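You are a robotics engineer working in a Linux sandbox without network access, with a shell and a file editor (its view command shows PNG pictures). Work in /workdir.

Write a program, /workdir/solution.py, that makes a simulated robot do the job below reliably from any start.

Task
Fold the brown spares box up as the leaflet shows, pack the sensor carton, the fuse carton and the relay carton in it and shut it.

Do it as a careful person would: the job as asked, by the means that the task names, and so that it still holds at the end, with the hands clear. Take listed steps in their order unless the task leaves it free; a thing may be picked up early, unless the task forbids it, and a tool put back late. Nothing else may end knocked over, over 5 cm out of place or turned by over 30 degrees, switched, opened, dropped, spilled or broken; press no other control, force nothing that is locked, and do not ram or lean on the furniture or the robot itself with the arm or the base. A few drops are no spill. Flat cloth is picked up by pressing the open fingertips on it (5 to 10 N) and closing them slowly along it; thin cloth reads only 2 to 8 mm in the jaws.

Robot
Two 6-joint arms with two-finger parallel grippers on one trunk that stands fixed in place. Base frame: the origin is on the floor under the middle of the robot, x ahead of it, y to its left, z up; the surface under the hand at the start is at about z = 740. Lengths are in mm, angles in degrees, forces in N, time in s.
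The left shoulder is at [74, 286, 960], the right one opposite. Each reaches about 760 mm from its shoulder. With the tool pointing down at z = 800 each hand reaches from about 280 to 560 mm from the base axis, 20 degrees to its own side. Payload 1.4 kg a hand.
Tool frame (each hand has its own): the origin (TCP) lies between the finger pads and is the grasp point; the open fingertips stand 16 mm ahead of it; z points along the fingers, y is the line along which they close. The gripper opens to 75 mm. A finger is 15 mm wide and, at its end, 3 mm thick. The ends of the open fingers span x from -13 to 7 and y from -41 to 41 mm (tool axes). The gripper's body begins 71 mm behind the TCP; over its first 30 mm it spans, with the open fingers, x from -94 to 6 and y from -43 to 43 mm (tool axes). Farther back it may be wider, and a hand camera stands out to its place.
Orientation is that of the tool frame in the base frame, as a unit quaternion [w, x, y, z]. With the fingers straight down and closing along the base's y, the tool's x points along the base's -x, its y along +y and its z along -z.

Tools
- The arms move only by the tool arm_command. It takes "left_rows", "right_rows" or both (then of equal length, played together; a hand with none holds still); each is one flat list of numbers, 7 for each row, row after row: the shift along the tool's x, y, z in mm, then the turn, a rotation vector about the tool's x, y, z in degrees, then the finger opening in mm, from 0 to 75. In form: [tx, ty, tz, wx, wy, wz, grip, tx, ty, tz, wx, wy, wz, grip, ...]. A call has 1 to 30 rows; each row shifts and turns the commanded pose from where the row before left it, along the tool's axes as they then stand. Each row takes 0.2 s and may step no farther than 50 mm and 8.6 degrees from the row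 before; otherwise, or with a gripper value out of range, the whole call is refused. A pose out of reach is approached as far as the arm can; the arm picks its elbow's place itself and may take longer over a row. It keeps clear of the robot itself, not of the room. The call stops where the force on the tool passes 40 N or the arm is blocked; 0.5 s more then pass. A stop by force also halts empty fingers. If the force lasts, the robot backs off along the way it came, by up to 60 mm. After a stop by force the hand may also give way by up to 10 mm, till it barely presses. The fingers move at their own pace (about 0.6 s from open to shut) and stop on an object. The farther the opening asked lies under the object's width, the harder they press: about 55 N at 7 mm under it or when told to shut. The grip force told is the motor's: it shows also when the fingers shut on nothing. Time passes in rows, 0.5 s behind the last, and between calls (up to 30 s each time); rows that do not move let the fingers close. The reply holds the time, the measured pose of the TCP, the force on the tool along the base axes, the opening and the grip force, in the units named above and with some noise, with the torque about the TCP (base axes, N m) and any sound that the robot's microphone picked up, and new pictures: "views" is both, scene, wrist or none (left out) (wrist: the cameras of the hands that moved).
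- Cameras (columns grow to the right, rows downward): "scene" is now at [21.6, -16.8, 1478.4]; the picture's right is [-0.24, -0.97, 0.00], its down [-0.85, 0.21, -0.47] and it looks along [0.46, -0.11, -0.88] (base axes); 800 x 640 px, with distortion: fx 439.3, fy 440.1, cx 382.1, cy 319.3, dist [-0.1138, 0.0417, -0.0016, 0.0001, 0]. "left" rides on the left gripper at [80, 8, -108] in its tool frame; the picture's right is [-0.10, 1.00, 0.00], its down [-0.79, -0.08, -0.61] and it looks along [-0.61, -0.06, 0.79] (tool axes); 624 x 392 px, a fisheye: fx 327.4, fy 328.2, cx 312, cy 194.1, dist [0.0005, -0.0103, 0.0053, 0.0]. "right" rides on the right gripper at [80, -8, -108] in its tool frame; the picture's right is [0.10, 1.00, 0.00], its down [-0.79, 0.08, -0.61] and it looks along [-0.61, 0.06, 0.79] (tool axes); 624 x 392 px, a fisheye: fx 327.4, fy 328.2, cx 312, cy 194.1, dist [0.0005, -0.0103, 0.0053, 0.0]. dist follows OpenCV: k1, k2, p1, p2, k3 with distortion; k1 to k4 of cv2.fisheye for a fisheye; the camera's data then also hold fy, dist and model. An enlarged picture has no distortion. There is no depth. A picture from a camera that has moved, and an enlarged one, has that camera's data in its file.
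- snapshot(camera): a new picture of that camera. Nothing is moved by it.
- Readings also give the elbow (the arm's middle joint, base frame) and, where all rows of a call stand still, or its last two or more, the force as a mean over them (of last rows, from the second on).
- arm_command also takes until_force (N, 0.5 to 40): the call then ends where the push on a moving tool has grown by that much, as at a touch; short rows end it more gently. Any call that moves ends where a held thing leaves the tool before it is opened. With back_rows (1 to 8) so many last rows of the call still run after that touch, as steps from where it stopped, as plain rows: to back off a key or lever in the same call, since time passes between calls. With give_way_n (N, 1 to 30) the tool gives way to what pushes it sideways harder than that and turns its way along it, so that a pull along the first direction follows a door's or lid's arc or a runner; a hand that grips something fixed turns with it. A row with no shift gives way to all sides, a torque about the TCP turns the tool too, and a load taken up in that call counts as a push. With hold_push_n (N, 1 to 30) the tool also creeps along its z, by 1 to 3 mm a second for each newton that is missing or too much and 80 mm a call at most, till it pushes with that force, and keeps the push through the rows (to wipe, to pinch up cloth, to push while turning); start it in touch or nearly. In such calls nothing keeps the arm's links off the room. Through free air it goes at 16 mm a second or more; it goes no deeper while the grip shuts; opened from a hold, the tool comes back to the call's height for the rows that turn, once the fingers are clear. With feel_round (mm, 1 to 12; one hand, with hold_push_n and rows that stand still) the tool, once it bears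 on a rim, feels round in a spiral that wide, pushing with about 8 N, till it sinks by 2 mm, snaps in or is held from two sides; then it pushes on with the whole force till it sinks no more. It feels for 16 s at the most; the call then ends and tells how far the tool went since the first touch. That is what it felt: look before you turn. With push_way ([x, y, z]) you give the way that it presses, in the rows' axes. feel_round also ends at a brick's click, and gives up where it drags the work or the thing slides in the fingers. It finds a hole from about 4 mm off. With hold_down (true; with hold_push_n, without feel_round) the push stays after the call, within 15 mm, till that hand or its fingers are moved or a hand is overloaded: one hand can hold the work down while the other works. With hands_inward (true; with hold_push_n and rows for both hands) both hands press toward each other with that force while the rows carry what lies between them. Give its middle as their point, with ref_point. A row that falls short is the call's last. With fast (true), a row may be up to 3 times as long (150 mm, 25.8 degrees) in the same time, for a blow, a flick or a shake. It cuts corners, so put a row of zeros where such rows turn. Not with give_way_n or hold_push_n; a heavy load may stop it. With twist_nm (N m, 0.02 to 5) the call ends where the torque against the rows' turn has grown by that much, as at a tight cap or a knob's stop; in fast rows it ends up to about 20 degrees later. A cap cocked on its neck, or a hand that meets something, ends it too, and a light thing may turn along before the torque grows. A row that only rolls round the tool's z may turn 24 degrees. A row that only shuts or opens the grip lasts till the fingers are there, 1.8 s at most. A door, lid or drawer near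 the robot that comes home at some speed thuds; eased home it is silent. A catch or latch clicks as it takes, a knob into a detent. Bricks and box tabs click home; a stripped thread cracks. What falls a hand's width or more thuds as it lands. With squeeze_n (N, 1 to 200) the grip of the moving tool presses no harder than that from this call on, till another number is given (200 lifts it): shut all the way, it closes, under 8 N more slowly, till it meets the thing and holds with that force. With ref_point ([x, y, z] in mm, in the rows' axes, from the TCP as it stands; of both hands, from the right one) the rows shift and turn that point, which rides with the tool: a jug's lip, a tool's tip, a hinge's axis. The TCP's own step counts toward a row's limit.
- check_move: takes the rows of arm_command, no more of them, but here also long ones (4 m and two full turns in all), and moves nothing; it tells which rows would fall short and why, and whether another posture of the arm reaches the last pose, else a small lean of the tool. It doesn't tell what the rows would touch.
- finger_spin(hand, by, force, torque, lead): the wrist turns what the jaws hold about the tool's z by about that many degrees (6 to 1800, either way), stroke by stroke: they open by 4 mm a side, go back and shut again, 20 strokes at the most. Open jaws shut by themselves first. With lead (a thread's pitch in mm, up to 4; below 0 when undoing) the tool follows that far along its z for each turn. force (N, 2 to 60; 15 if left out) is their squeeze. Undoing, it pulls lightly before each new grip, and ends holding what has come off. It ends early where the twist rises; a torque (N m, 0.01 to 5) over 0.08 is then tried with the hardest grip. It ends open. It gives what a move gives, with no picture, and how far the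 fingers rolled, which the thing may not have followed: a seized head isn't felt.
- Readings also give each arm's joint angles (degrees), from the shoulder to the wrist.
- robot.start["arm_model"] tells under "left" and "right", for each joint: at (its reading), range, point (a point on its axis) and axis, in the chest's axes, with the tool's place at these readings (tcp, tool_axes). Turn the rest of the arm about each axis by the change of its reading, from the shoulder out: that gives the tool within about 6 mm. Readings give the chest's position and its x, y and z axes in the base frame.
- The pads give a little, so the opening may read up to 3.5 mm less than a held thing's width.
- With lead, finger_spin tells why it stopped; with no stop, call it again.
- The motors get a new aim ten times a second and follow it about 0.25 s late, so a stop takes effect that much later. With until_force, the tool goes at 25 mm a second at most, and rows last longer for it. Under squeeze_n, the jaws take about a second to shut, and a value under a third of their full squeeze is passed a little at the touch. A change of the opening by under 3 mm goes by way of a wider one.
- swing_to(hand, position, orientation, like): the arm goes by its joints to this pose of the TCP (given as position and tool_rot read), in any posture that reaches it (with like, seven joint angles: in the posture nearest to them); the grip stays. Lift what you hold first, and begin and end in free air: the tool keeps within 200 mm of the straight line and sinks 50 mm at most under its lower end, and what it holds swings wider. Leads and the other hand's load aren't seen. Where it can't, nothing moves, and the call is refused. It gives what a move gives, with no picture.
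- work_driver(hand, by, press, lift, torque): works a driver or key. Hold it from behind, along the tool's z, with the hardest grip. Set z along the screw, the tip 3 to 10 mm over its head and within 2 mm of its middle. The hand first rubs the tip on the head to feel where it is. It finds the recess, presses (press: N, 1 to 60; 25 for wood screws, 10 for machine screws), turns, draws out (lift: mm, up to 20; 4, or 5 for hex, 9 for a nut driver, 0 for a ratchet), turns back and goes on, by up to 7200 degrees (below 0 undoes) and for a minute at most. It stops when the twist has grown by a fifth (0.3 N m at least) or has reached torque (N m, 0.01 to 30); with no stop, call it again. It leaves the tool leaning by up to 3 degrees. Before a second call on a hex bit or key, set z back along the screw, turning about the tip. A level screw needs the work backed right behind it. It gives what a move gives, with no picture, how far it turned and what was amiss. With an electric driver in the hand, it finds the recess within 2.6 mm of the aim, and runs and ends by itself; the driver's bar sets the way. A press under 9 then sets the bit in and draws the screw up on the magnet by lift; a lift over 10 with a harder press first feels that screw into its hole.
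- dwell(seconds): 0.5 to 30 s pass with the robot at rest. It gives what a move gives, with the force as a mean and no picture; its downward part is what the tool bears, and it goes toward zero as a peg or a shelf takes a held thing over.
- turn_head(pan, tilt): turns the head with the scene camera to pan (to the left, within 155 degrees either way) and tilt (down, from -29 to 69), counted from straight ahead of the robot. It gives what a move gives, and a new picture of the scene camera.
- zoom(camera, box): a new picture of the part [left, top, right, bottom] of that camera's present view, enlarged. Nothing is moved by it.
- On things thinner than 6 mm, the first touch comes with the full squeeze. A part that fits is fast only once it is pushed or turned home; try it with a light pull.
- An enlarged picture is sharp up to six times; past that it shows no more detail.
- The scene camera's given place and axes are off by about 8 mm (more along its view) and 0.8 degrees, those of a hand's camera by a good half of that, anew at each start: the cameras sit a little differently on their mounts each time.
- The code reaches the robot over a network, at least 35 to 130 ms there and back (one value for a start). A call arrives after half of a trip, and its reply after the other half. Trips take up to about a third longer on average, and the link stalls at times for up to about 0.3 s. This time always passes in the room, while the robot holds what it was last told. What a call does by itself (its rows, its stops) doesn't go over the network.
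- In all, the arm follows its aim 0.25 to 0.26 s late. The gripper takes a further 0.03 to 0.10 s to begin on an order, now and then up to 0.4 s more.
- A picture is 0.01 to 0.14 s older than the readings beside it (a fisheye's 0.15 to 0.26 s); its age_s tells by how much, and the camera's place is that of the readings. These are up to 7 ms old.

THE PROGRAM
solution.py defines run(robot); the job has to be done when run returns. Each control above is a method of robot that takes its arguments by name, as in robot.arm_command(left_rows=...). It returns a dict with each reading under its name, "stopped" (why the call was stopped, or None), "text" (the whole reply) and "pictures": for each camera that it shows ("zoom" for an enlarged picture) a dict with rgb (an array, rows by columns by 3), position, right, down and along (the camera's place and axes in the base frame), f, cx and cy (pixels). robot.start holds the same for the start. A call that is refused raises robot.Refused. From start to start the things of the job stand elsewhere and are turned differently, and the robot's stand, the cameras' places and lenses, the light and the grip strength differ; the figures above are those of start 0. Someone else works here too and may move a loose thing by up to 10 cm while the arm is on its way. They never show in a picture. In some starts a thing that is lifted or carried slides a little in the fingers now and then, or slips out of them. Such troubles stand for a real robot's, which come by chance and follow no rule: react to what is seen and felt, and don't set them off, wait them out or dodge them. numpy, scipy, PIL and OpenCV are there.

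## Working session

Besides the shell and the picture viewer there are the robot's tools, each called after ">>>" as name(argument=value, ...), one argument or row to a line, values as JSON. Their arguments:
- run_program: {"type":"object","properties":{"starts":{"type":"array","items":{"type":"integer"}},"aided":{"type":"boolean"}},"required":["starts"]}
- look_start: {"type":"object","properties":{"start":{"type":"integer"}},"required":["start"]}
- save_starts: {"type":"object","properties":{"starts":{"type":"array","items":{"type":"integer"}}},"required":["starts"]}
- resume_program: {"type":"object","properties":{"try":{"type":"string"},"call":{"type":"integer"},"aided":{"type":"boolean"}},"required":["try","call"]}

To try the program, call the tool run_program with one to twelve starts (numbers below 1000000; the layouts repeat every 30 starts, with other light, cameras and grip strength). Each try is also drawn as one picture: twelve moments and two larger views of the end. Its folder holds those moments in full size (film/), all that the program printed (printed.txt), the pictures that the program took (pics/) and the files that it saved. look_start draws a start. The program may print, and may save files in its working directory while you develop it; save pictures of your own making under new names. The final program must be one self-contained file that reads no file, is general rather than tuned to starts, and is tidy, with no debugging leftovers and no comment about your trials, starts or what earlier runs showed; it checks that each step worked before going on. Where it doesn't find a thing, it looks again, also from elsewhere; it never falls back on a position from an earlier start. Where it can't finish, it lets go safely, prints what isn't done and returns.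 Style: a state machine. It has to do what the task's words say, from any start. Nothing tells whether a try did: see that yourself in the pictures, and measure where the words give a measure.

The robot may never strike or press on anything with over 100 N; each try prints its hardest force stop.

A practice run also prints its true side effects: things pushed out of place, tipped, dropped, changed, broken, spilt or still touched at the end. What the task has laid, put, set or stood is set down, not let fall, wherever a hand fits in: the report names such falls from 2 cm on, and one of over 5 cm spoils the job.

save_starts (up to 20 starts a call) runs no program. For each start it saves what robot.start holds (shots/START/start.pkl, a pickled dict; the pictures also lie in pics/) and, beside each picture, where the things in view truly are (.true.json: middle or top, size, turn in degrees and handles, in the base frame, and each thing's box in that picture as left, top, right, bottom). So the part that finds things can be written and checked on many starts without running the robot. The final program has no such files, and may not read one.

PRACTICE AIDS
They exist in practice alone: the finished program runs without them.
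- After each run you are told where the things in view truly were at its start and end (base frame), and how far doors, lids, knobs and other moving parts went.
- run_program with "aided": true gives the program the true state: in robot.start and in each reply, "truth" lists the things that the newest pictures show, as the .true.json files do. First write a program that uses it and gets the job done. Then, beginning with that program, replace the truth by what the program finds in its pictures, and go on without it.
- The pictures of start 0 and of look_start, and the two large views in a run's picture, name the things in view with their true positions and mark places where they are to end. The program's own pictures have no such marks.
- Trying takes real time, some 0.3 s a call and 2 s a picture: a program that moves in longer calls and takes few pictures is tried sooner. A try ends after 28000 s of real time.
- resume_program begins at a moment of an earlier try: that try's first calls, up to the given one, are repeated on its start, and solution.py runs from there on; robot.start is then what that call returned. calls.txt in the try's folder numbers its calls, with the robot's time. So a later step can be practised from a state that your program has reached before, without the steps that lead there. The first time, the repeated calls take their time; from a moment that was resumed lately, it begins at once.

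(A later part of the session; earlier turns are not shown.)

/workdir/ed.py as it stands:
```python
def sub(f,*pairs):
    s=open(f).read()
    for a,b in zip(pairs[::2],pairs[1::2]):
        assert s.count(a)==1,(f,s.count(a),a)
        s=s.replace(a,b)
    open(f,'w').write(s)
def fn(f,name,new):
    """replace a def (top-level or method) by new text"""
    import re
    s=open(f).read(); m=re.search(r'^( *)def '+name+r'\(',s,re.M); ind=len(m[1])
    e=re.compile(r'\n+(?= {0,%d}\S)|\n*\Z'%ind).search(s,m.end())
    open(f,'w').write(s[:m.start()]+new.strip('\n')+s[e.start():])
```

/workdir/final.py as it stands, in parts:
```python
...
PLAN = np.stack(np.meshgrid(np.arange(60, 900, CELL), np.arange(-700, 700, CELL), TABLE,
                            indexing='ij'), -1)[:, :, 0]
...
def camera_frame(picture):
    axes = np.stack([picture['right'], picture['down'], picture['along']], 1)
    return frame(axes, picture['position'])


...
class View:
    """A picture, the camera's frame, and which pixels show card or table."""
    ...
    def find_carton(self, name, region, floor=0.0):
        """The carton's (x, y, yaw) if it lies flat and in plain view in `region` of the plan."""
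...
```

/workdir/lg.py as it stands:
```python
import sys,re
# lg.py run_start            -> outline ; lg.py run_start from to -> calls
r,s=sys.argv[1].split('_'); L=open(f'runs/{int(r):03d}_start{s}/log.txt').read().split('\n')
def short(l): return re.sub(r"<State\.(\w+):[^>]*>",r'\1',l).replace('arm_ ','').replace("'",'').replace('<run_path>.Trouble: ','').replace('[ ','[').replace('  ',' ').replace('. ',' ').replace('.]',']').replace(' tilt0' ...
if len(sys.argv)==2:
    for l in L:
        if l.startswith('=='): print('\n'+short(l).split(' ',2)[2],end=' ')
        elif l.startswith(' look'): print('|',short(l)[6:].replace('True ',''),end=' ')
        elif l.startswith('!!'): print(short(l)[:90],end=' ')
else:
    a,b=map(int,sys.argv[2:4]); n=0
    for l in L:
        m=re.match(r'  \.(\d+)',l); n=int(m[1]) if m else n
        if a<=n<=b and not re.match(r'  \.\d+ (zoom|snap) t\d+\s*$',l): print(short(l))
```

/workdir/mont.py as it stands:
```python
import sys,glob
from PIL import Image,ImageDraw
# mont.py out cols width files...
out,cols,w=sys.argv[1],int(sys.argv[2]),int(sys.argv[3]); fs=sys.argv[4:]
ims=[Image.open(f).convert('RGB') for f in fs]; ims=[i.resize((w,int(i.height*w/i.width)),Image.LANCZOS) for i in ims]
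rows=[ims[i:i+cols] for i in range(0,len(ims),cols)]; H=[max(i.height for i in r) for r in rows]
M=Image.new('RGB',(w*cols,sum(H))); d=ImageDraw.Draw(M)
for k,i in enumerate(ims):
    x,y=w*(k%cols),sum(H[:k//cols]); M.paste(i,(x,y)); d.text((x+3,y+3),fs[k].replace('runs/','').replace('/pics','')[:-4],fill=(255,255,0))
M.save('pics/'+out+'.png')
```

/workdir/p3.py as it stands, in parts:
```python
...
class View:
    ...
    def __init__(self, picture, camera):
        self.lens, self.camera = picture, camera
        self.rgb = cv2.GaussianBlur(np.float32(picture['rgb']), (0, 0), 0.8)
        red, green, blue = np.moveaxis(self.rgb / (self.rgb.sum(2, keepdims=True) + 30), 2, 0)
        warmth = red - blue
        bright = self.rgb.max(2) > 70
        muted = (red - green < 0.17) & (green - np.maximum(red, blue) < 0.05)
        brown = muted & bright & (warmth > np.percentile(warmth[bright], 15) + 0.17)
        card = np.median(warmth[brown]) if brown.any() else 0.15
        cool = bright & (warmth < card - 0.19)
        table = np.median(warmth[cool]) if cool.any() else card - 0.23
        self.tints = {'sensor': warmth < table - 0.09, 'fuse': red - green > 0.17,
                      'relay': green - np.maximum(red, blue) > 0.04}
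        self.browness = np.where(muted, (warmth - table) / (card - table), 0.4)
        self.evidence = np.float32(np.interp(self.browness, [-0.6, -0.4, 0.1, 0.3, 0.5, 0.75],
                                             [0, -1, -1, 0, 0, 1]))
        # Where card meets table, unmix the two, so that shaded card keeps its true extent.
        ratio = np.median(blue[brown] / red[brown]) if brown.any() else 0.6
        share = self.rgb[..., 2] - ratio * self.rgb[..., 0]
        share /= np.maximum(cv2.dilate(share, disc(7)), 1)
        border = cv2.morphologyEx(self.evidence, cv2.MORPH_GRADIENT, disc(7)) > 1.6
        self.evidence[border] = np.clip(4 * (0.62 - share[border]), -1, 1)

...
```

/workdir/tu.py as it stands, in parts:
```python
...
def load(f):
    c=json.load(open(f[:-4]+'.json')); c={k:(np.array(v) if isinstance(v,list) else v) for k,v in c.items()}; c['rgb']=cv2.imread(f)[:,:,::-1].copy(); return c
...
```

```bash
cd /workdir && tail -42 runs/066*/printed.txt | cut -c1-200; ls runs/066*/pics | grep png | tail -30 | tr '\n' ' '
```

```text
145 90     t432.4 r tip [ 99.1 -17.   13.1] err [-0.9 -2.   4.1] F [12.3 -3.6  0.7] g 0.0
       LF=96 box [389, 108, 758] 179 tilt 13
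       LF=49 box [389, 110, 741] 179 tilt 0
== lift
150 under  t445.3 l tip [-13.  -21.7  -2. ] err [-1.  -1.7 -5. ] F [-3.1  1.2 22. ] g 0.0
150 under  t445.3 r tip [228.7  -1.3  17.5] err [-0.3 -1.3 -0.3] F [ 1.1  3.9 -3.2] g 0.0
       box [389, 110, 741] 179 tilt 0
151 90     t451.8 r tip [ 71.6  -1.8 151.4] err [-2.9 -1.8  6.6] F [ 4.7 -6.  -1.6] g 0.0
       BW=84 L=10 RBE=89 box [389, 110, 741] 179 tilt 0
152 up     t456.7 r tip [ 41.7  -1.3 145.7] err [-0.2 -1.3  5.1] F [ 6.8 -6.  -0.9] g 0.0
       BW=91 L=17 box [389, 110, 741] 179 tilt 0
       BW=45 L=5 box [389, 110, 741] 179 tilt 0
== shove
       RBE=86 box [394, -10, 741] 180 tilt 0
== shut
161 hook   t479.4 l tip [-81.9  -1.9  -2.2] err [-1.9 -1.9 -2.2] F [-3.1  1.  13.2] g 0.0
161 hook   t479.4 r tip [228.7   2.3 113. ] err [3.1 2.3 4. ] F [ 0.7 -0.4  3.1] g 0.0
163 156    t490.1 r tip [14.  -3.5 72.3] err [-2.9 -3.5  4.2] F [-0.1  0.7  5. ] g 0.0
       BW=91 L=54 RBE=90 box [393, 3, 741] -180 tilt 0
== guide
165 over   t494.6 l tip [-51.   -2.4  73.7] err [ 2.1 -2.4 -2.3] F [0.3 1.  3.1] g 62.3
       L=71 box [393, 2, 741] -180 tilt 0
166 back   t498.5 l tip [-51.4  -1.7  72.6] err [ 1.7 -1.7 -3.4] F [-0.2 -0.2  3.5] g 62.4
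166 back   t498.5 r tip [ 83.5 -12.8  -1.7] err [ 3.5 -0.8 -1.7] F [ 3.4 -3.  20.1] g 0.0
       box [393, 2, 741] -180 tilt 0
167 push   t503.3 l tip [-25.9  -6.2  59.7] err [14.8 -6.2 -4.6] F [-1.6  5.9 -0.4] g 37.6
167 push   t503.3 r tip [ 80.2 -13.5  -0.4] err [ 0.2 -1.5 -0.4] F [13.1 -1.6 18.7] g 0.0
       BW=86 L=81 LF=93 box [392, -4, 741] -180 tilt 0
168 in     t505.9 l tip [-27.   -7.1  47.5] err [16.2 -7.1  1. ] F [-3.9  2.   2.5] g 37.4
168 in     t505.9 r tip [ 80.3 -13.3  -0.5] err [ 0.3 -1.3 -0.5] F [13.7 -2.2 18.5] g 0.0
       L=87 LF=98 box [392, -4, 741] -180 tilt 0
169 free   t508.0 l tip [-34.8  -5.3  48.5] err [11.9 -5.3  4. ] F [2.7 0.8 8.1] g 43.9
169 free   t508.0 r tip [ 83.6 -12.9  -1.5] err [ 3.6 -0.9 -1.5] F [ 2.  -0.1 19. ] g 0.0
       box [392, -3, 749] -180 tilt 6
170 down   t511.1 l tip [-43.6  -2.7  36.1] err [ 8.7 -2.7 -8.5] F [-0.5 -1.3 16.6] g 39.8
170 down   t511.1 r tip [ 83.5 -12.9  -1.5] err [ 3.5 -0.9 -1.5] F [ 3.8 -2.3 19. ] g 0.0
       L=96 LF=83 box [397, 13, 741] -179 tilt 0
None
171 off    t513.2 l tip [-43.6  -2.9  36.2] err [ 8.7 -2.9 -8.4] F [-0.4 -1.7 15.8] g 39.8
171 off    t513.2 r tip [118.7  -9.2  59.5] err [-1.3  2.8 -0.5] F [ 0.3 -1.  -2.9] g 0.0
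       box [397, 13, 741] -179 tilt 0
       box [397, 14, 741] -179 tilt 0
209_right.png 209_scene.png 213_right.png 213_scene.png 215_left.png 215_scene.png 216_left.png 216_right.png 216_scene.png 217_left.png 217_right.png 217_scene.png 218_left.png 218_right.png 218_scene.png 219_left.png 219_right.png 219_scene.png 220_left.png 220_right.png 220_scene.png 221_left.png 221_right.png 221_scene.png 223_left.png 223_right.png 223_scene.png 225_left.png 225_right.png 225_scene.png 
```

```bash
cd /workdir && R=runs/066_start9/pics; python mont.py a 3 520 $R/216_left.png $R/217_left.png $R/218_left.png $R/219_left.png $R/217_scene.png $R/225_scene.png
```

```text
(no output)
```

View /workdir/pics/a.png

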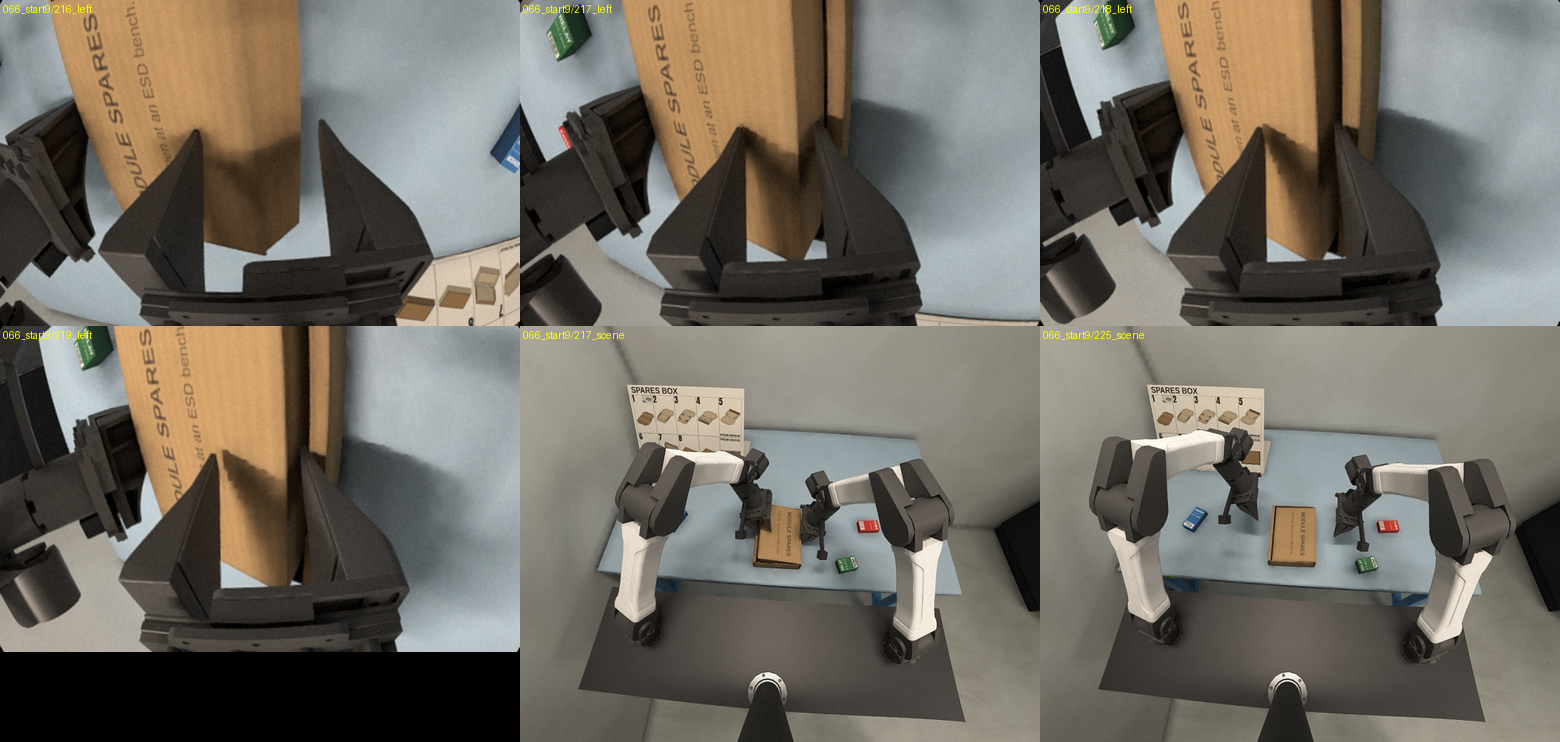

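```bash
cd /workdir && python lg.py 71_54 | sed -n '12,30p' | cut -c1-170; for s in 54 40 32 39; do n=$(grep "roll 0" runs/071_start$s/log.txt -A1 | tail -1 | sed -E 's/ *\.([0-9]+).*/\1/'); echo "-- $s"; python lg.py 71_$s $n $((n+13)) | cut -c1-200; done
```

```text
(ears, 1) 0 t194 ck64 | 0.97 [417  1  3] [-2 -3 -1] RS=84/84 RFE=86/85 RBE=86/87 
(ears, -1) 0 t234 ck72 | 0.98 [416  3  3] [-2 -2 -1] LS=83/82 LFE=85/84 LBE=85/87 
crease front 0 t274 ck84 | 0.97 [406  0  1] [-2 -2 -1] FW=30/28 RS=88/90 RFE=85/84 RBE=86/87 LS=82/81 LFE=83/83 LBE=85/87 
square 0 t299 ck91 | 0.95 [405  0  1] [-3 -3 -1] RS=91/91 LS=89/90 
roll 0 t309 ck92 !! TROUBLE stopped in row 3 (left hand):  40 N  
(trouble, ROLL_FRONT) 0 t332 ck92 | 0.98 [412 -6  0] [-2 -2 -2] FW=54/51 WT=38/54 IW=30/23 
roll 1 t336 ck100 | 0.98 [358 -23  1] [-2 -1 -1] FW=22/18 WT=40/42 IW=30/19 
roll 2 t370 ck110 !! TROUBLE a hand fell short of its way 
(trouble, ROLL_FRONT) 1 t382 ck110 | 0.98 [358 -24  1] [-2 -2 -1] FW=22/18 WT=41/42 IW=93/19 
roll 3 t387 ck117 !! TROUBLE a hand fell short of its way 
(trouble, ROLL_FRONT) 2 t399 ck117 | 0.98 [358 -24  1] [-2 -2 -1] FW=22/18 WT=41/42 IW=93/19 
roll 4 t403 ck124 
-- 54
 .95 t315 r[34 -167 15] e[-1 -1 -3] F[0 1 3] g0/45 l[-37 7 -3] e[-2 -5 -6] F[-4 1 28] g0/46 
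 .96 t322 r[33 -76 67] e[-2 -3 2] F[4 -6 1] g0/45 LFE=89 IW=7 WT=8 FW=83 LS=88 RFE=89 box[409  3  2]
 .97 t326 r[33 -68 36] e[-2 -5 -7] F[0 0 11] g48/0 LFE=98 IW=12 WT=88 FW=91 RFE=98 box[410  2  3]
 .98 t328 r[33 -72 12] e[-2 -2 -15] F[-1 3 7] g49/2 LFE=94 IW=46 WT=99 LS=91 RFE=94
 .99 t329 r[32 -66 12] e[-3 1 -3] F[1 2 2] g40/1 !stopped in row 3 (left hand):  40 N  box[407  1  2]
!! TROUBLE stopped in row 3 (left hand):  40 N 
 .100 t332 r[43 -66 109] e[-2 3 -1] F[-1 0 -2] g46/0 l[-48 47 195] e[5 38 85] F[1 0 -1] g20/0 LFE=87 IW=23 WT=54 FW=51 RFE=88 box[414 -4  2]
== ROLL_FRONT (trouble, ROLL_FRONT) 0 t332 ck92
 .101 t336 r[198 -79 110] e[2 -4 0] F[0 0 2] g0/46 l[-186 -33 144] e[12 33 34] F[1 5 -1] g0/44 
 look True 0.98 [412 -6  0] [-2 -2 -2] FW=54/51 WT=38/54 IW=30/23
== ROLL_FRONT roll 1 t336 ck100
 .103 t343 r[36 -171 17] e[1 -5 -1] F[0 1 3] g0/46 l[-34 18 9] e[1 6 6] F[-1 -1 1] g0/44 
 .104 t350 r[33 -64 70] e[-2 9 5] F[3 -5 -1] g0/46 box[420 -4  2]
 .105 t354 r[50 -80 20] e[15 -17 -24] F[-1 1 3] g48/0 LFE=85 IW=21 WT=46 FW=25 RFE=85 LBE=77 box[401 -24  7]
 .106 t356 r[50 -98 4] e[15 -28 -23] F[-1 4 10] g48/0 IW=19 WT=42 FW=4 LBE=65 box[395 -24  6]
 .107 t358 r[49 -92 3] e[14 -25 -12] F[4 -4 13] g26/2 LBE=63 box[392 -23  5]
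 .108 t361 r[47 -85 4] e[12 -17 -10] F[-1 0 4] g0/46 FW=17 box[391 -23  5]
-- 40
 .124 t397 r[35 -167 16] e[0 -1 -2] F[-1 1 2] g0/41 l[-37 5 -3] e[-2 -7 -6] F[-3 1 26] g0/41 
 .125 t404 r[35 -76 65] e[0 -3 0] F[4 -7 0] g0/41 RFE=89 FW=84 WT=7 IW=6 LFE=89
 .126 t408 r[35 -69 39] e[1 -6 -5] F[1 -2 12] g48/0 RFE=104 FW=91 WT=87 IW=10 LFE=104 box[417  2  0]
 .127 t410 r[33 -73 33] e[-2 -3 5] F[1 0 21] g48/0 RFE=102 WT=92 IW=17 LFE=102
 .128 t412 r[34 -62 5] e[-1 5 -10] F[1 -1 10] g26/15 RFE=93 WT=98 IW=55 LFE=93
 .129 t413 r[33 -61 4] e[-2 7 -10] F[0 -2 2] g24/23 !stopped in row 2 (left hand):  40 N  RFE=90 FW=88 IW=59 LFE=90 box[416  2  0]
!! TROUBLE stopped in row 2 (left hand):  40 N 
 .130 t416 r[41 -60 108] e[-4 4 -2] F[0 0 -3] g20/0 l[-54 45 199] e[-1 36 89] F[1 -1 -2] g20/0 WT=70 IW=107 box[420  3  0]
== ROLL_FRONT (trouble, ROLL_FRONT) 0 t416 ck121
 .131 t420 r[197 -78 107] e[1 -4 -3] F[0 4 -1] g0/40 l[-189 -49 144] e[9 32 34] F[0 5 -2] g0/41 
 look True 0.97 [418 -2 -1] [-2 -6 -1] FW=88/90 WT=0/70 IW=0/107
== LOCK_FRONT seat 0 t420 ck132
 .133 t427 r[-3 -65 90] e[-3 4 -1] F[1 0 -1] g0/41 
 .134 t430 r[204 -24 111] e[3 0 1] F[0 -7 0] g0/41 l[-190 1 157] e[4 33 47] F[1 -5 -1] g0/41 
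 look True 0.97 [418 -2 -1] [-2 -6 -1] FW=87/89
== LOCK_FRONT seat 1 t430 ck133
 .136 t436 r[52 -65 91] e[-3 4 0] F[0 1 -1] g0/41 
 .137 t438 r[204 -24 109] e[3 0 -1] F[0 -5 0] g0/41 l[-190 1 157] e[4 32 47] F[1 -5 -1] g0/41 
-- 32
 .92 t302 r[33 -163 16] e[-2 3 -2] F[-1 -1 3] g0/41 l[-38 7 -2] e[-3 -5 -5] F[-5 0 28] g0/41 
 .93 t308 r[38 -79 63] e[3 -6 -2] F[4 -7 1] g0/41 IW=6 WT=7 FW=80 RFE=89
 .94 t312 r[38 -66 37] e[3 -3 -6] F[0 0 12] g48/0 IW=11 WT=88 FW=91 LFE=103 RFE=103 box[397 -1  3]
 .95 t314 r[37 -69 31] e[2 1 3] F[2 0 23] g48/0 IW=22 WT=91 LFE=101 RFE=101 RS=92
 .96 t316 r[36 -58 4] e[2 9 -11] F[2 -1 9] g27/4 IW=54 WT=99 LFE=92 RFE=92 box[397 -1  2]
 .97 t319 r[36 -64 4] e[1 4 -10] F[-3 5 4] g9/55 IW=109 WT=71 LFE=90 RFE=90
 .98 t322 l[-152 21 88] e[-2 1 -2] F[0 6 -1] g0/42 IW=106 WT=74 box[396 -2  2] tilt2
 .99 t325 r[28 -121 83] e[-3 4 -1] F[1 0 -2] g36/0 IW=104 box[332 -4  0]
 .100 t328 r[196 -83 108] e[1 -2 -2] F[-1 -4 0] g0/45 l[-201 -69 111] e[-2 0 1] F[1 5 -1] g0/42 
 look True 0.98 [348 -4  0] [16 0 0] FW=87/90 WT=0/75 IW=0/104
== LOCK_FRONT seat 0 t328 ck101
 .102 t336 r[-7 -63 94] e[-7 6 3] F[1 0 0] g0/44 !heard: click, click IW=88 WT=91 FW=89
 .103 t339 r[199 -18 107] e[2 1 -3] F[0 -4 -1] g0/44 l[-199 -18 110] e[-2 1 0] F[-1 5 -1] g0/42 
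 look True 0.98 [348 -4  0] [16 0 0] FW=88/89
== CREASE_BACK crease back 0 t339 ck104
 .105 t345 r[104 -4 17] e[2 -4 -1] F[1 2 2] g2/58 l[-16 84 -1] e[-1 -7 -4] F[-5 -4 28] g0/41 box[333 -9  0]
-- 39
 .89 t298 r[34 -166 19] e[-1 0 1] F[0 0 2] g0/46 l[-38 8 -2] e[-3 -4 -5] F[-3 2 27] g0/41 
 .90 t304 r[35 -76 68] e[0 -3 3] F[4 -8 0] g0/45 RFE=89 IW=6 WT=7 FW=80 LFE=88
 .91 t308 r[34 -61 36] e[0 2 -8] F[-1 0 9] g48/0 RFE=97 IW=12 WT=88 FW=91 LFE=98 LS=89 box[408  3 -1]
 .92 t310 r[35 -67 15] e[1 3 -12] F[0 3 8] g48/2 RFE=94 IW=41 WT=99 LFE=94
 .93 t312 r[36 -61 6] e[2 6 -9] F[2 -1 10] g26/2 RFE=92 IW=55 LFE=92 box[406  2 -2]
 .94 t315 r[36 -66 7] e[1 2 -7] F[-3 3 1] g9/54 RFE=90 IW=110 WT=71 LFE=90
 .95 t318 l[-151 21 87] e[-1 1 -3] F[0 0 -4] g0/41 IW=107 WT=74 box[406  2 -2] tilt2
 .96 t321 r[36 -116 86] e[-6 6 2] F[0 0 -2] g36/0 IW=103 box[342 -7 -1]
 .97 t324 r[204 -72 110] e[1 0 0] F[0 -4 0] g0/46 l[-192 -78 111] e[0 0 1] F[1 5 0] g0/42 
 look True 0.99 [346 -6 -0] [4 1 0] FW=89/89 WT=0/76 IW=0/103
== LOCK_FRONT seat 0 t324 ck98
 .99 t332 r[-6 -63 94] e[-6 6 3] F[1 0 0] g0/46 !heard: click, click IW=89 WT=90
 .100 t335 r[198 -16 108] e[-2 -1 -2] F[-1 -5 -1] g0/45 l[-197 -17 111] e[-1 1 1] F[-1 5 0] g0/41 
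 look True 0.98 [346 -6 -0] [4 1 0] FW=88/89
== CREASE_BACK (ear, -1, 1) 0 t335 ck101
 .102 t339 r[35 15 0] e[0 -5 -3] F[4 -1 24] g0/46 l[-137 60 81] e[-2 0 1] F[-3 -5 -1] g0/41 
```

```bash
cd /workdir && python lg.py 71_44 2 7; python lg.py 71_33 2 6; python lg.py 71_40 17 34 | cut -c1-150; ls runs/071_start33/pics | grep png | head -8 | tr '\n' ' ';  ls runs/071_start40/pics | grep png | head -20 | tr '\n' ' '; ls runs/071_start44/pics | grep png | head -8 | tr '\n' ' '
```

```text
 .2 turn t5 
 cal 1 (array([-0.4, -0.9, -0.4, 0.8, 1.3, 1.4]), array([2.4, -0 , -5.5])) (array([-0.6, -0.4, -0.1, 2.1, 1.7, 0.7]), array([9.6, 0 , -4.8]))
== CLEAR clear 0 t5 ck2
 .3 t11 l[-87 -302 65] e[1 0 0] F[0 0 2] g75/0 
 .4 t13 l[-89 -302 40] e[1 0 0] F[0 1 2] g75/0 
 .5 t15 l[-77 -315 48] e[-3 7 24] F[0 3 -1] g0/39 !left hand OOR: row 5 (row 5: the arm would meet the robots body; short by 12.0 mm and 2.0 degrees) 
!! TROUBLE a hand fell short of its way
 .6 t17 r[296 -58 221] e[3 0 1] F[-2 2 2] g75/0 l[-77 -304 145] e[3 10 35] F[1 -1 -2] g20/0 
 .7 swin t18 
== CLEAR (trouble, CLEAR) 0 t18 ck2
 .2 turn t4 
 cal 1 (array([0.5, -0.7, -0.3, 0.8, 0.2, -1.7]), array([10.2, -0.9, -6.3])) (array([-0.8, -1.2, -0.8, -1.3, -0.2, 0.3]), array([1.8, 0.9, -7.3]))
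== CLEAR clear 0 t4 ck2
 .3 t8 r[297 22 64] e[0 -1 -1] F[0 1 2] g75/0 
!! TROUBLE the fuse carton is not under the hand
 .4 t10 r[289 42 107] e[-1 3 -3] F[-1 0 -2] g75/0 l[-203 -295 223] e[0 0 3] F[-1 3 2] g75/0 
== CLEAR (trouble, CLEAR) 0 t10 ck2
 .5 t12 r[364 97 202] e[2 0 2] F[-1 -1 -1] g75/0 l[-201 -306 199] e[-3 0 -1] F[0 1 1] g75/0 
== CLEAR clear 1 t12 ck4
 .17 t47 r[-303 269 200] e[0 -1 0] F[2 0 -3] g75/0 l[381 174 203] e[1 1 3] F[-1 0 -2] g75/0 
== CLEAR clear 2 t47 ck16
 .19 t54 r[-155 -203 72] e[2 0 7] F[1 -4 1] g75/0 
!! TROUBLE the fuse carton is not under the hand
 .20 t56 r[-153 -186 104] e[1 -2 -6] F[1 -11 1] g75/0 l[381 176 221] e[1 3 1] F[-2 -4 1] g75/0 
== CLEAR (trouble, CLEAR) 0 t56 ck16
 .21 t61 r[-302 273 200] e[1 3 0] F[1 -2 0] g75/0 l[382 172 201] e[2 -2 1] F[-1 0 2] g75/0 
== CLEAR clear 3 t61 ck20
 .23 t68 r[-156 -205 83] e[3 -4 18] F[1 -3 2] g75/0 
!! TROUBLE the fuse carton is not under the hand
 .24 t70 r[-154 -181 107] e[2 0 -3] F[1 -9 -1] g75/0 l[383 174 220] e[2 3 0] F[-1 -3 2] g75/0 
== CLEAR (trouble, CLEAR) 1 t70 ck20
 .25 t75 r[-302 275 202] e[-1 2 2] F[1 -4 2] g75/0 l[383 170 202] e[2 -1 2] F[0 1 3] g75/0 
== CLEAR clear 4 t75 ck24
 .27 t81 r[-155 -203 64] e[1 1 -1] F[0 -6 0] g75/0 
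 .28 t83 r[-134 -205 37] e[4 1 -3] F[0 -4 0] g75/0 
 .29 t86 r[-134 -216 22] e[4 -7 2] F[-1 1 8] g0/36 f[702, -121, 750, 73, 0]
 .30 t91 r[-198 -98 77] e[2 -3 -3] F[1 1 -1] g0/36 f[597, -195, 750, 74, 0]
 .31 t95 r[-304 270 201] e[0 0 1] F[0 -4 2] g75/0 l[382 173 200] e[2 0 0] F[0 0 1] g75/0 
== CLEAR clear 5 t95 ck30
 .33 t101 r[-213 -95 59] e[1 1 -6] F[0 -9 0] g75/0 
 .34 t103 r[-199 -103 52] e[0 -6 12] F[-1 -4 2] g75/0 
000_left.png 000_right.png 000_scene.png 002_scene.png 003_right.png 007_scene.png 008_right.png 012_scene.png 000_left.png 000_right.png 000_scene.png 002_scene.png 003_left.png 004_left.png 013_scene.png 014_right.png 016_right.png 024_scene.png 025_right.png 030_scene.png 031_right.png 036_scene.png 037_right.png 039_right.png 044_scene.png 045_right.png 047_right.png 055_scene.png 000_left.png 000_right.png 000_scene.png 002_scene.png 003_left.png 005_left.png 011_scene.png 012_left.png 
```

```bash
cd /workdir && python mont.py a 3 520 runs/071_start33/pics/00{2_scene,3_right}.png runs/071_start40/pics/0{25,31,37}_right.png runs/071_start44/pics/005_left.png; cat tu.py; python lg.py 71_40 34 40 | cut -c1-150
```

```text
import pickle,json,time,sys,glob
for f in('p1','p2','p3'): exec(open('/workdir/'+f+'.py').read())
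np.set_printoptions(precision=1,suppress=True,linewidth=200)
def load(f):
    c=json.load(open(f[:-4]+'.json')); c={k:(np.array(v) if isinstance(v,list) else v) for k,v in c.items()}; c['rgb']=cv2.imread(f)[:,:,::-1].copy(); return c
KEYS={'FW':'front','WT':'top','IW':'inner','BW':'back','L':'lid','LF':'flap'}
for n,s in(('R',1),('L',-1)): KEYS.update({n+'S':('side',s),n+'FE':('ear',s,-1),n+'BE':('ear',s,1),n+'LW':('wing',s)})
SHORT={v:k for k,v in KEYS.items()}
def true_box(T):
    b=Box.flat()
    for t in T:
        n=t['name'].replace('brown spares box','').strip()
        if n=='': b=b.moved([*t['centre'][:2],t['yaw']+90])
        elif 'now' in t: b[KEYS[''.join(w[0] for w in n.split()).upper()]]=t['now']
    return b
def draw(v,b,col=(255,0,0),im=None):
    im=np.uint8(v.lens['rgb']).copy() if im is None else im
    for s in b.solids(): cv2.polylines(im,[np.int32(v.project(s[1::2])*16)],True,col,1,cv2.LINE_AA,4)
    return im
 .34 t103 r[-199 -103 52] e[0 -6 12] F[-1 -4 2] g75/0 
 .35 t108 r[-199 -97 2] e[1 -1 3] F[0 -9 5] g39/52 
 .36 t109 r[-199 -106 46] e[1 -10 6] F[0 1 -1] g39/52 f[606, -194, 793, 74, 2]
 .37 t115 r[-341 49 -1] e[0 2 1] F[0 0 3] g39/52 f[469, -349, 750, 1, 1]
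 .38 t118 r[-343 41 90] e[-2 -5 0] F[0 1 -2] g50/0 f[469, -349, 750, 1, 0]
 .39 t121 r[-301 273 201] e[1 0 1] F[0 -3 1] g73/0 l[383 172 199] e[2 0 -1] F[0 0 0] g75/0 
== PLACE slide 0 t121 ck40
```

View /workdir/pics/a.png

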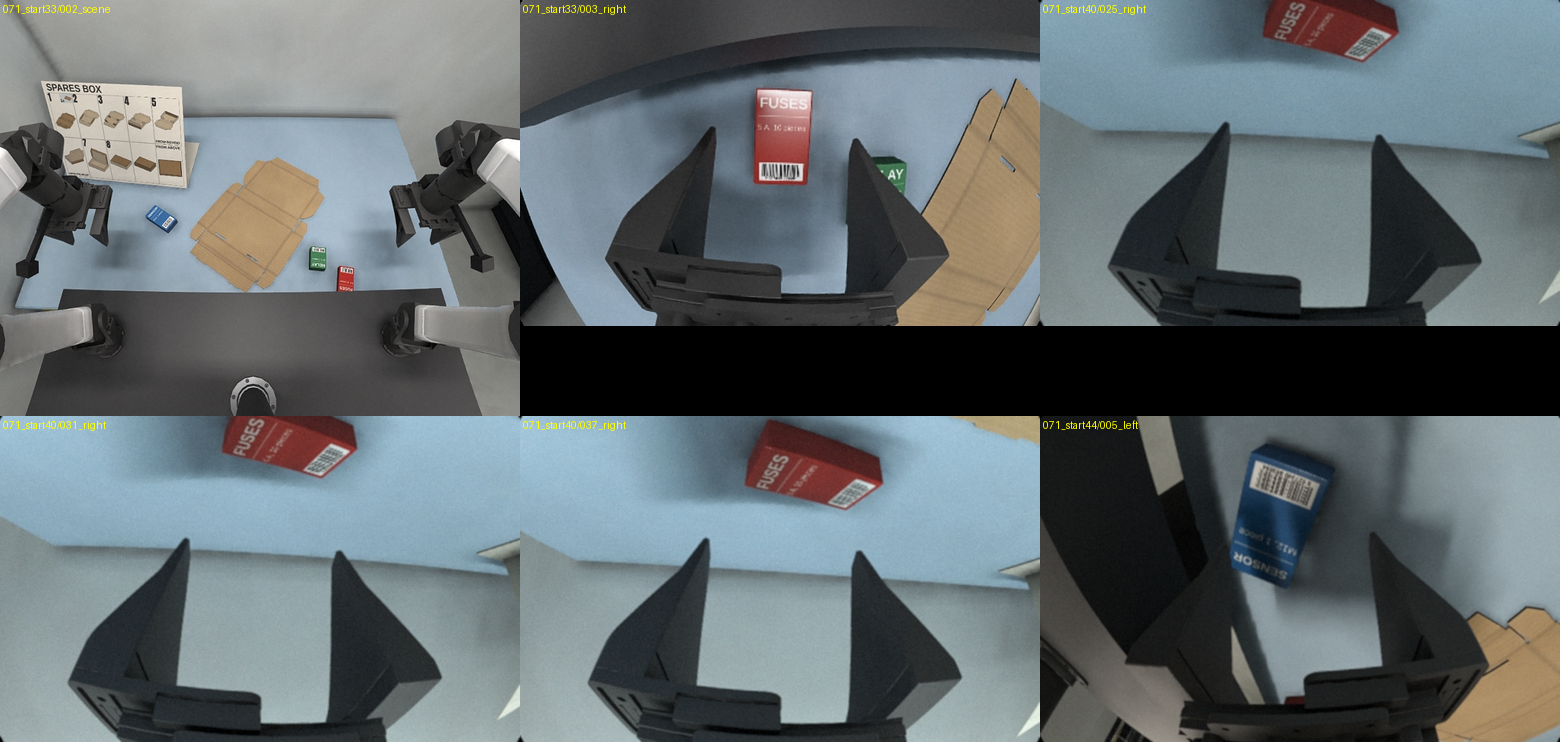

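```bash
cd /workdir && python - <<'E'
exec(open('tu.py').read())
n,st,d=pickle.load(open('runs/071_start33/ck_2.pkl','rb')); sc=d['scene']; print(sc['cartons'],sc['front'])
p=load('runs/071_start33/pics/003_right.png'); v=View(p,camera_frame(p))
near=np.linalg.norm(PLAN[...,:2]-sc['cartons']['fuse'][:2],axis=-1)<170
print(v.find_carton('fuse',near&sc['table']),v.find_carton('fuse',near))
r,g,b=np.moveaxis(v.rgb/(v.rgb.sum(2,keepdims=True)+30),2,0); print((r-g)[110:220:10,310].round(2).tolist(),v.rgb[170,310],v.rgb[170,220])
E
```

```text
{'fuse': array([ 219. , -248.5,  166.5]), 'relay': array([ 285. , -181. ,  167.2]), 'sensor': array([406.5, 267.5,  54. ])} 164.0
None None
[0.009999999776482582, 0.029999999329447746, 0.09000000357627869, 0.10000000149011612, 0.10999999940395355, 0.1899999976158142, 0.23000000417232513, 0.27000001072883606, 0.3100000023841858, -0.0, 0.0] [161.5  81.3  79.1] [23.  23.9 24.1]
```

```bash
cd /workdir && cat tc.py; python tc.py | tail -8; python - <<'E'
from ed import *
sub('p3.py',"'fuse': red - green > 0.17,\n                      'relay'","'fuse': red - green > np.clip(green - blue + 0.08, 0.06, 0.17),\n                      'relay'","{'sensor': warmth < table - 0.09, 'fuse'","{'sensor': warmth < table - 0.09,\n                      'fuse'")
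E
python tc.py | tail -8; python - <<'E'
exec(open('/workdir/tu.py').read())
p=load('runs/071_start33/pics/003_right.png'); v=View(p,camera_frame(p))
print(v.find_carton('fuse',np.linalg.norm(PLAN[...,:2]-[219,-248],axis=-1)<170))
E
```

```text
exec(open('tu.py').read())
ims=[]
for s in range(0,30):
    S=pickle.load(open(f'shots/{s}/start.pkl','rb')); o=[]
    for c in ('scene','left','right'):
        T={t['name']:t for t in json.load(open(f'shots/{s}/pics/000_{c}.true.json'))['things']}
        p=S['pictures'][c]; v=View(p,camera_frame(p))
        if c=='scene': top=v.table_top()[1]
        for n in CARTONS:
            t=T.get(n+' carton'); t0=time.time(); x=v.find_carton(n,top)
            if not t:
                if x is not None: o.append('FALSE'+c+n)
                continue
            u=v.project(np.array(t['centre'])); h=36 if c=='scene' else 50
            a=cv2.resize(cv2.getRectSubPix(np.uint8(p['rgb']),(2*h,2*h),tuple(u)),(100,100))
            if x is not None:
                q=(v.project(apply(on_table(x),carton_corners(n)))-u)*50/h+49.5; cv2.polylines(a,[cv2.convexHull(np.int32(q*16))],True,(255,255,0),1,cv2.LINE_AA,4)
                o.append(c[0]+str(np.r_[x[:2]-t['centre'][:2],wrap(x[2]-90-t['yaw'],180)].round().astype(int)))
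            ims.append(a)
    if s<0: print(s,*o,round(time.time()-t0,1))
cv2.imwrite('pics/a.png',np.vstack([np.hstack(ims[i:i+17]) for i in range(0,len(ims)-16,17)])[:,:,::-1])
[ 213.  -246.5  167.2]
```

View /workdir/pics/a.png

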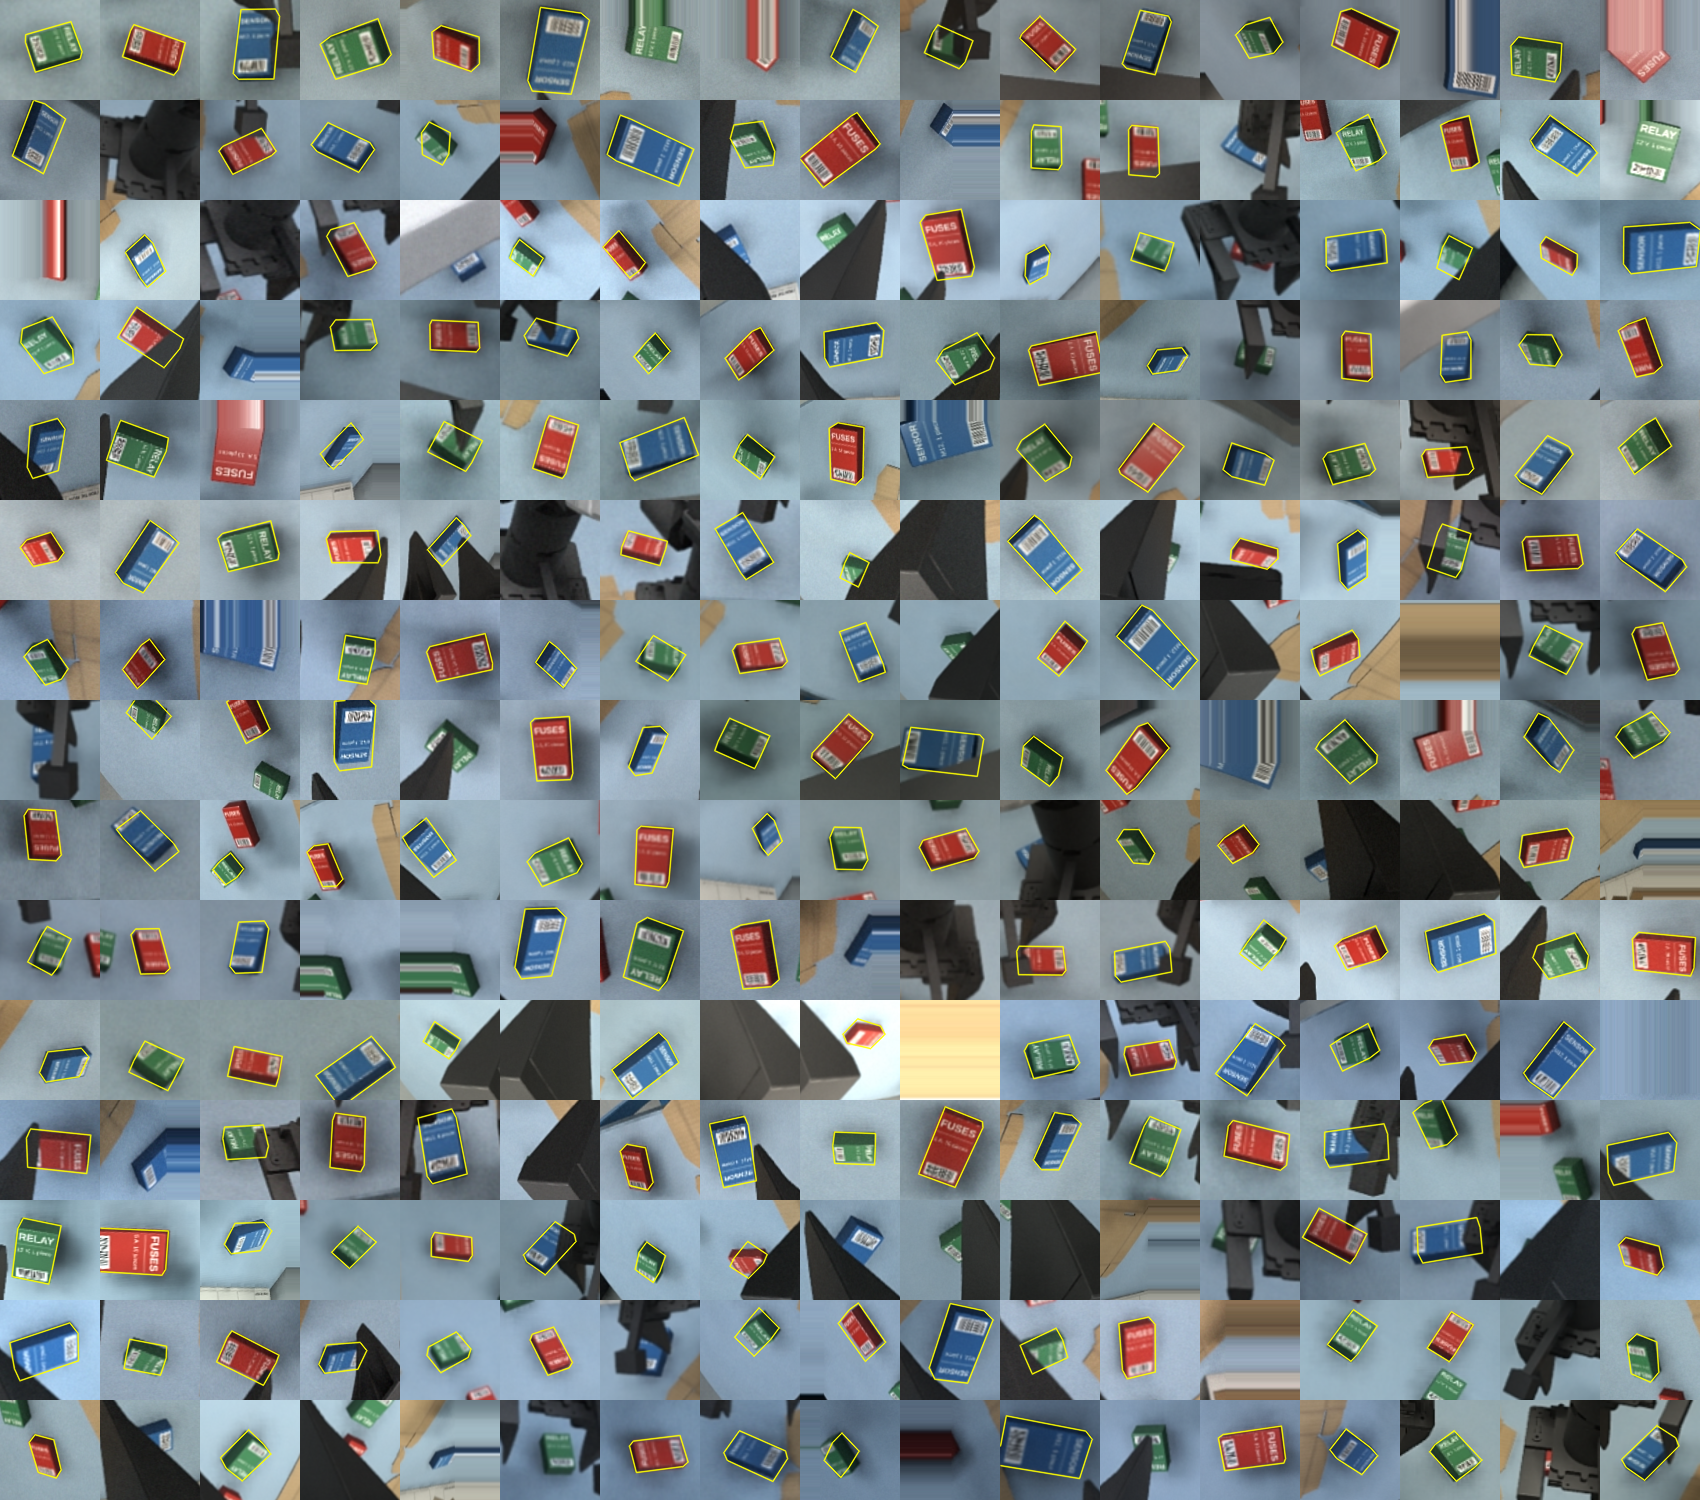

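```bash
cd /workdir && python lg.py 71_32 117 122; python lg.py 71_32 132 137;  python lg.py 71_32 167 173; python lg.py 71_32 188 194 | cut -c1-140; python lg.py 71_40 | grep slide; python lg.py 71_54 | sed -n '4,10p'
```

```text
 .117 t378 r[110 190 1] e[-1 2 1] F[2 -3 4] g0/41 l[12 179 67] e[2 -1 4] F[0 1 2] g0/44 box[302 -2  1]
 .118 t381 l[11 171 0] e[1 -9 -3] F[-4 0 23] g0/44 BW=14 RLW=35 box[301 -4  1] tilt14
 .119 t384 r[101 189 11] e[-5 1 -6] F[6 3 -6] g0/42 l[11 171 0] e[1 -9 -3] F[-3 -1 23] g0/44 RLW=60 box[301 -5  1] tilt14
 .120 t386 r[95 189 14] e[-5 1 5] F[5 8 0] g0/41 RLW=90 box[301 -4  1] tilt14
 .121 t388 r[138 189 85] e[-2 1 -5] F[0 -1 -2] g0/42 RLW=45 box[301 -5  1] tilt14
 .122 t392 l[-134 130 100] e[-4 2 0] F[0 5 -1] g0/45 box[299 -5  1]
 look True 0.98 [314 -5  2] [16 0 0] BW=13/14 RLW=46/48
== FOLD_WINGS (flatten, 1) 0 t417 ck130
 .133 t423 r[85 181 -2] e[0 -6 -7] F[4 -2 28] g74/0 box[300 -5  1] tilt14
 .134 t425 r[65 181 13] e[-5 -4 2] F[6 -4 25] g47/0 RLW=117
 .135 t428 r[62 184 4] e[1 -4 -1] F[-1 0 26] g26/2 RLW=172
 .136 dwel t432 
 .137 t435 r[83 188 93] e[-2 2 -4] F[0 -1 -2] g75/0 RLW=100 box[298 -5  1]
 look True 0.98 [390 117 -90] [16 0 0] BW=13/13
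== FOLD_FLAP flap 0 t520 ck165
 .168 t526 r[15 254 -2] e[0 -3 -2] F[-1 4 6] g0/44 l[26 209 65] e[3 1 2] F[0 -1 2] g0/43 
 .169 t529 l[32 207 0] e[9 0 -3] F[1 -4 25] g0/42 LF=42 box[376 113 -90] tilt13
 .170 t533 r[17 249 8] e[2 -2 -9] F[-6 8 -9] g0/44 l[32 208 0] e[9 1 -3] F[2 -8 25] g0/43 LF=63
 .171 t535 r[17 243 11] e[2 -3 2] F[6 13 2] g0/44 LF=92
 .172 t538 r[12 283 91] e[-3 -3 1] F[2 0 -2] g0/44 LF=47
 .173 t542 l[73 17 102] e[-2 2 2] F[-2 1 -3] g0/43 box[375 115 -90]
 .189 t590 l[-379 -27 67] e[-1 0 2] F[1 0 2] g75/0 
 .190 t591 l[-380 -35 41] e[-2 0 1] F[0 2 3] g75/0 
 .191 t596 l[-381 -33 0] e[-4 1 1] F[0 1 3] g44/57 s[340, 378, 752, 77, 0]
 .192 t597 l[-384 -23 41] e[-7 11 1] F[0 0 -2] g44/57 s[350, 382, 792, 77, 2]
 .193 t603 l[-59 -1 6] e[-2 -1 8] F[-1 -2 6] g44/57 s[361, 67, 755, -1, 1]
 .194 t604 l[-59 -1 6] e[-2 -1 8] F[-1 -2 8] g44/57 
slide 0 t121 ck40 | 0.97 [445  55 -104] [-2 -6 -0] 
slide 1 t137 ck43 | 0.97 [426 50 -70] [-2 -5 -1] 
slide 2 t149 ck48 | 0.97 [401 16 -16] [-3 -5 -1] 
slide 3 t162 ck53 | 0.97 [408 -2 -3] [-3 -4 -1] 
clear 1 t27 ck8 
clear 2 t50 ck16 
slide 0 t76 ck26 | 0.97 [416  8  3] [-4 1 -1] 
calibrate 0 t88 ck31 | 0.97 [416  8  3] [-4 1 -1] 
crease by edge 0 t96 ck35 | 0.97 [418  3  3] [-1 -3 -1] 
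crease from below 0 t121 ck40 | 0.97 [419  2  3] [-1 -3 -1] 
(side, 1) 0 t137 ck48 | 0.97 [418  2  3] [-2 -3 -1] RS=92/93 RFE=-41/-40 RBE=-40/-40 
```

```bash
cd /workdir && grep -n "def wing" -B1 -A16 e7.py | cut -c1-250 | head -50
```

```text
123-    go(b,s,[J(3,28,-10,(0,-14)),J(3,40,-17,(0,-8)),J(3,60,-15),J(5,75,-12),J(20,75,-12),J(35,75,-12),J(80,75,-12),([130,Y,110],R(20),0)],tag=None); look(b)
124:def wing_r(b): tuck(b,1,188,10,24); need(b.ang.get('RLW',0)>75,'wing')
125:def wing_l(b): tuck(b,-1,188,10,24); need(b.ang.get('LLW',0)>75,'wing')
126-def turn(b):
127-    R=rot('x',8)@ori(90); Q=np.array([-101.5,10,18.])
128-    b.go(left=[(Q+[0,0,80],R,40),(Q+[0,0,25],R,40),(Q,R,40),STILL,(Q,R,20),(Q,R,0),STILL],right=([260,50,130],ori(90,30,180),0),tag=None); b.Bc,b.BR=np.array([390,110,740.]),rot('z',-182)
129-    b.go(left=[(Q+[0,0,3],R,0),(Q,R,0),STILL,(Q,R,30),STILL,(Q+[0,0,70],R,30),([0,-30,110],ori(180,30,90),0)],tag=None); look(b)
130-def sideways(b,y=0): b.keep=(b.Bc,b.BR); b.Bc=b.B(0,y,0); b.BR=b.BR@rot('z',90)
131-def flap(b): sideways(b,242.7-97); tuck(b,1,-15,62,5,1.3); need(b.ang.get('LF',0)>40,'flap')
132-def lidpt(a,s,d=0,bw=None):
133-    bw=min(a,90) if bw is None else bw
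134-    p=panel('L',{'BW':bw,'L':a-bw})@[0,109.8+s,1.5-d,1]; return np.array([p[1],0,p[2]])
135-def lift(b):
136-    sideways(b); H=ori(90,27,0); P=[-12,-20,3]
137-    def w(a): return (lidpt(a,np.interp(a,[20,70],[120,105]),3),ori(90,np.interp(a,[30,120],[62,20]),180),0,[0,0,0] if a<14 else [-2.5*cs(a)[1],0,2.5*cs(a)[0]])
138-    R=w(0)[1]
139-    go(b,1,[([290,0,90],R,0),([285,0,22],R,0),([260,0,18],R,0),w(7)],press(P,H,24,80),tag='under',views='wrist')
140-    go(b,1,[w(a) for a in span(7,90,3)],tag='90',views='both')
141-    go(b,1,[w(a) for a in span(90,108,3)]+[STILL]*15,tag='up',views='both')
```

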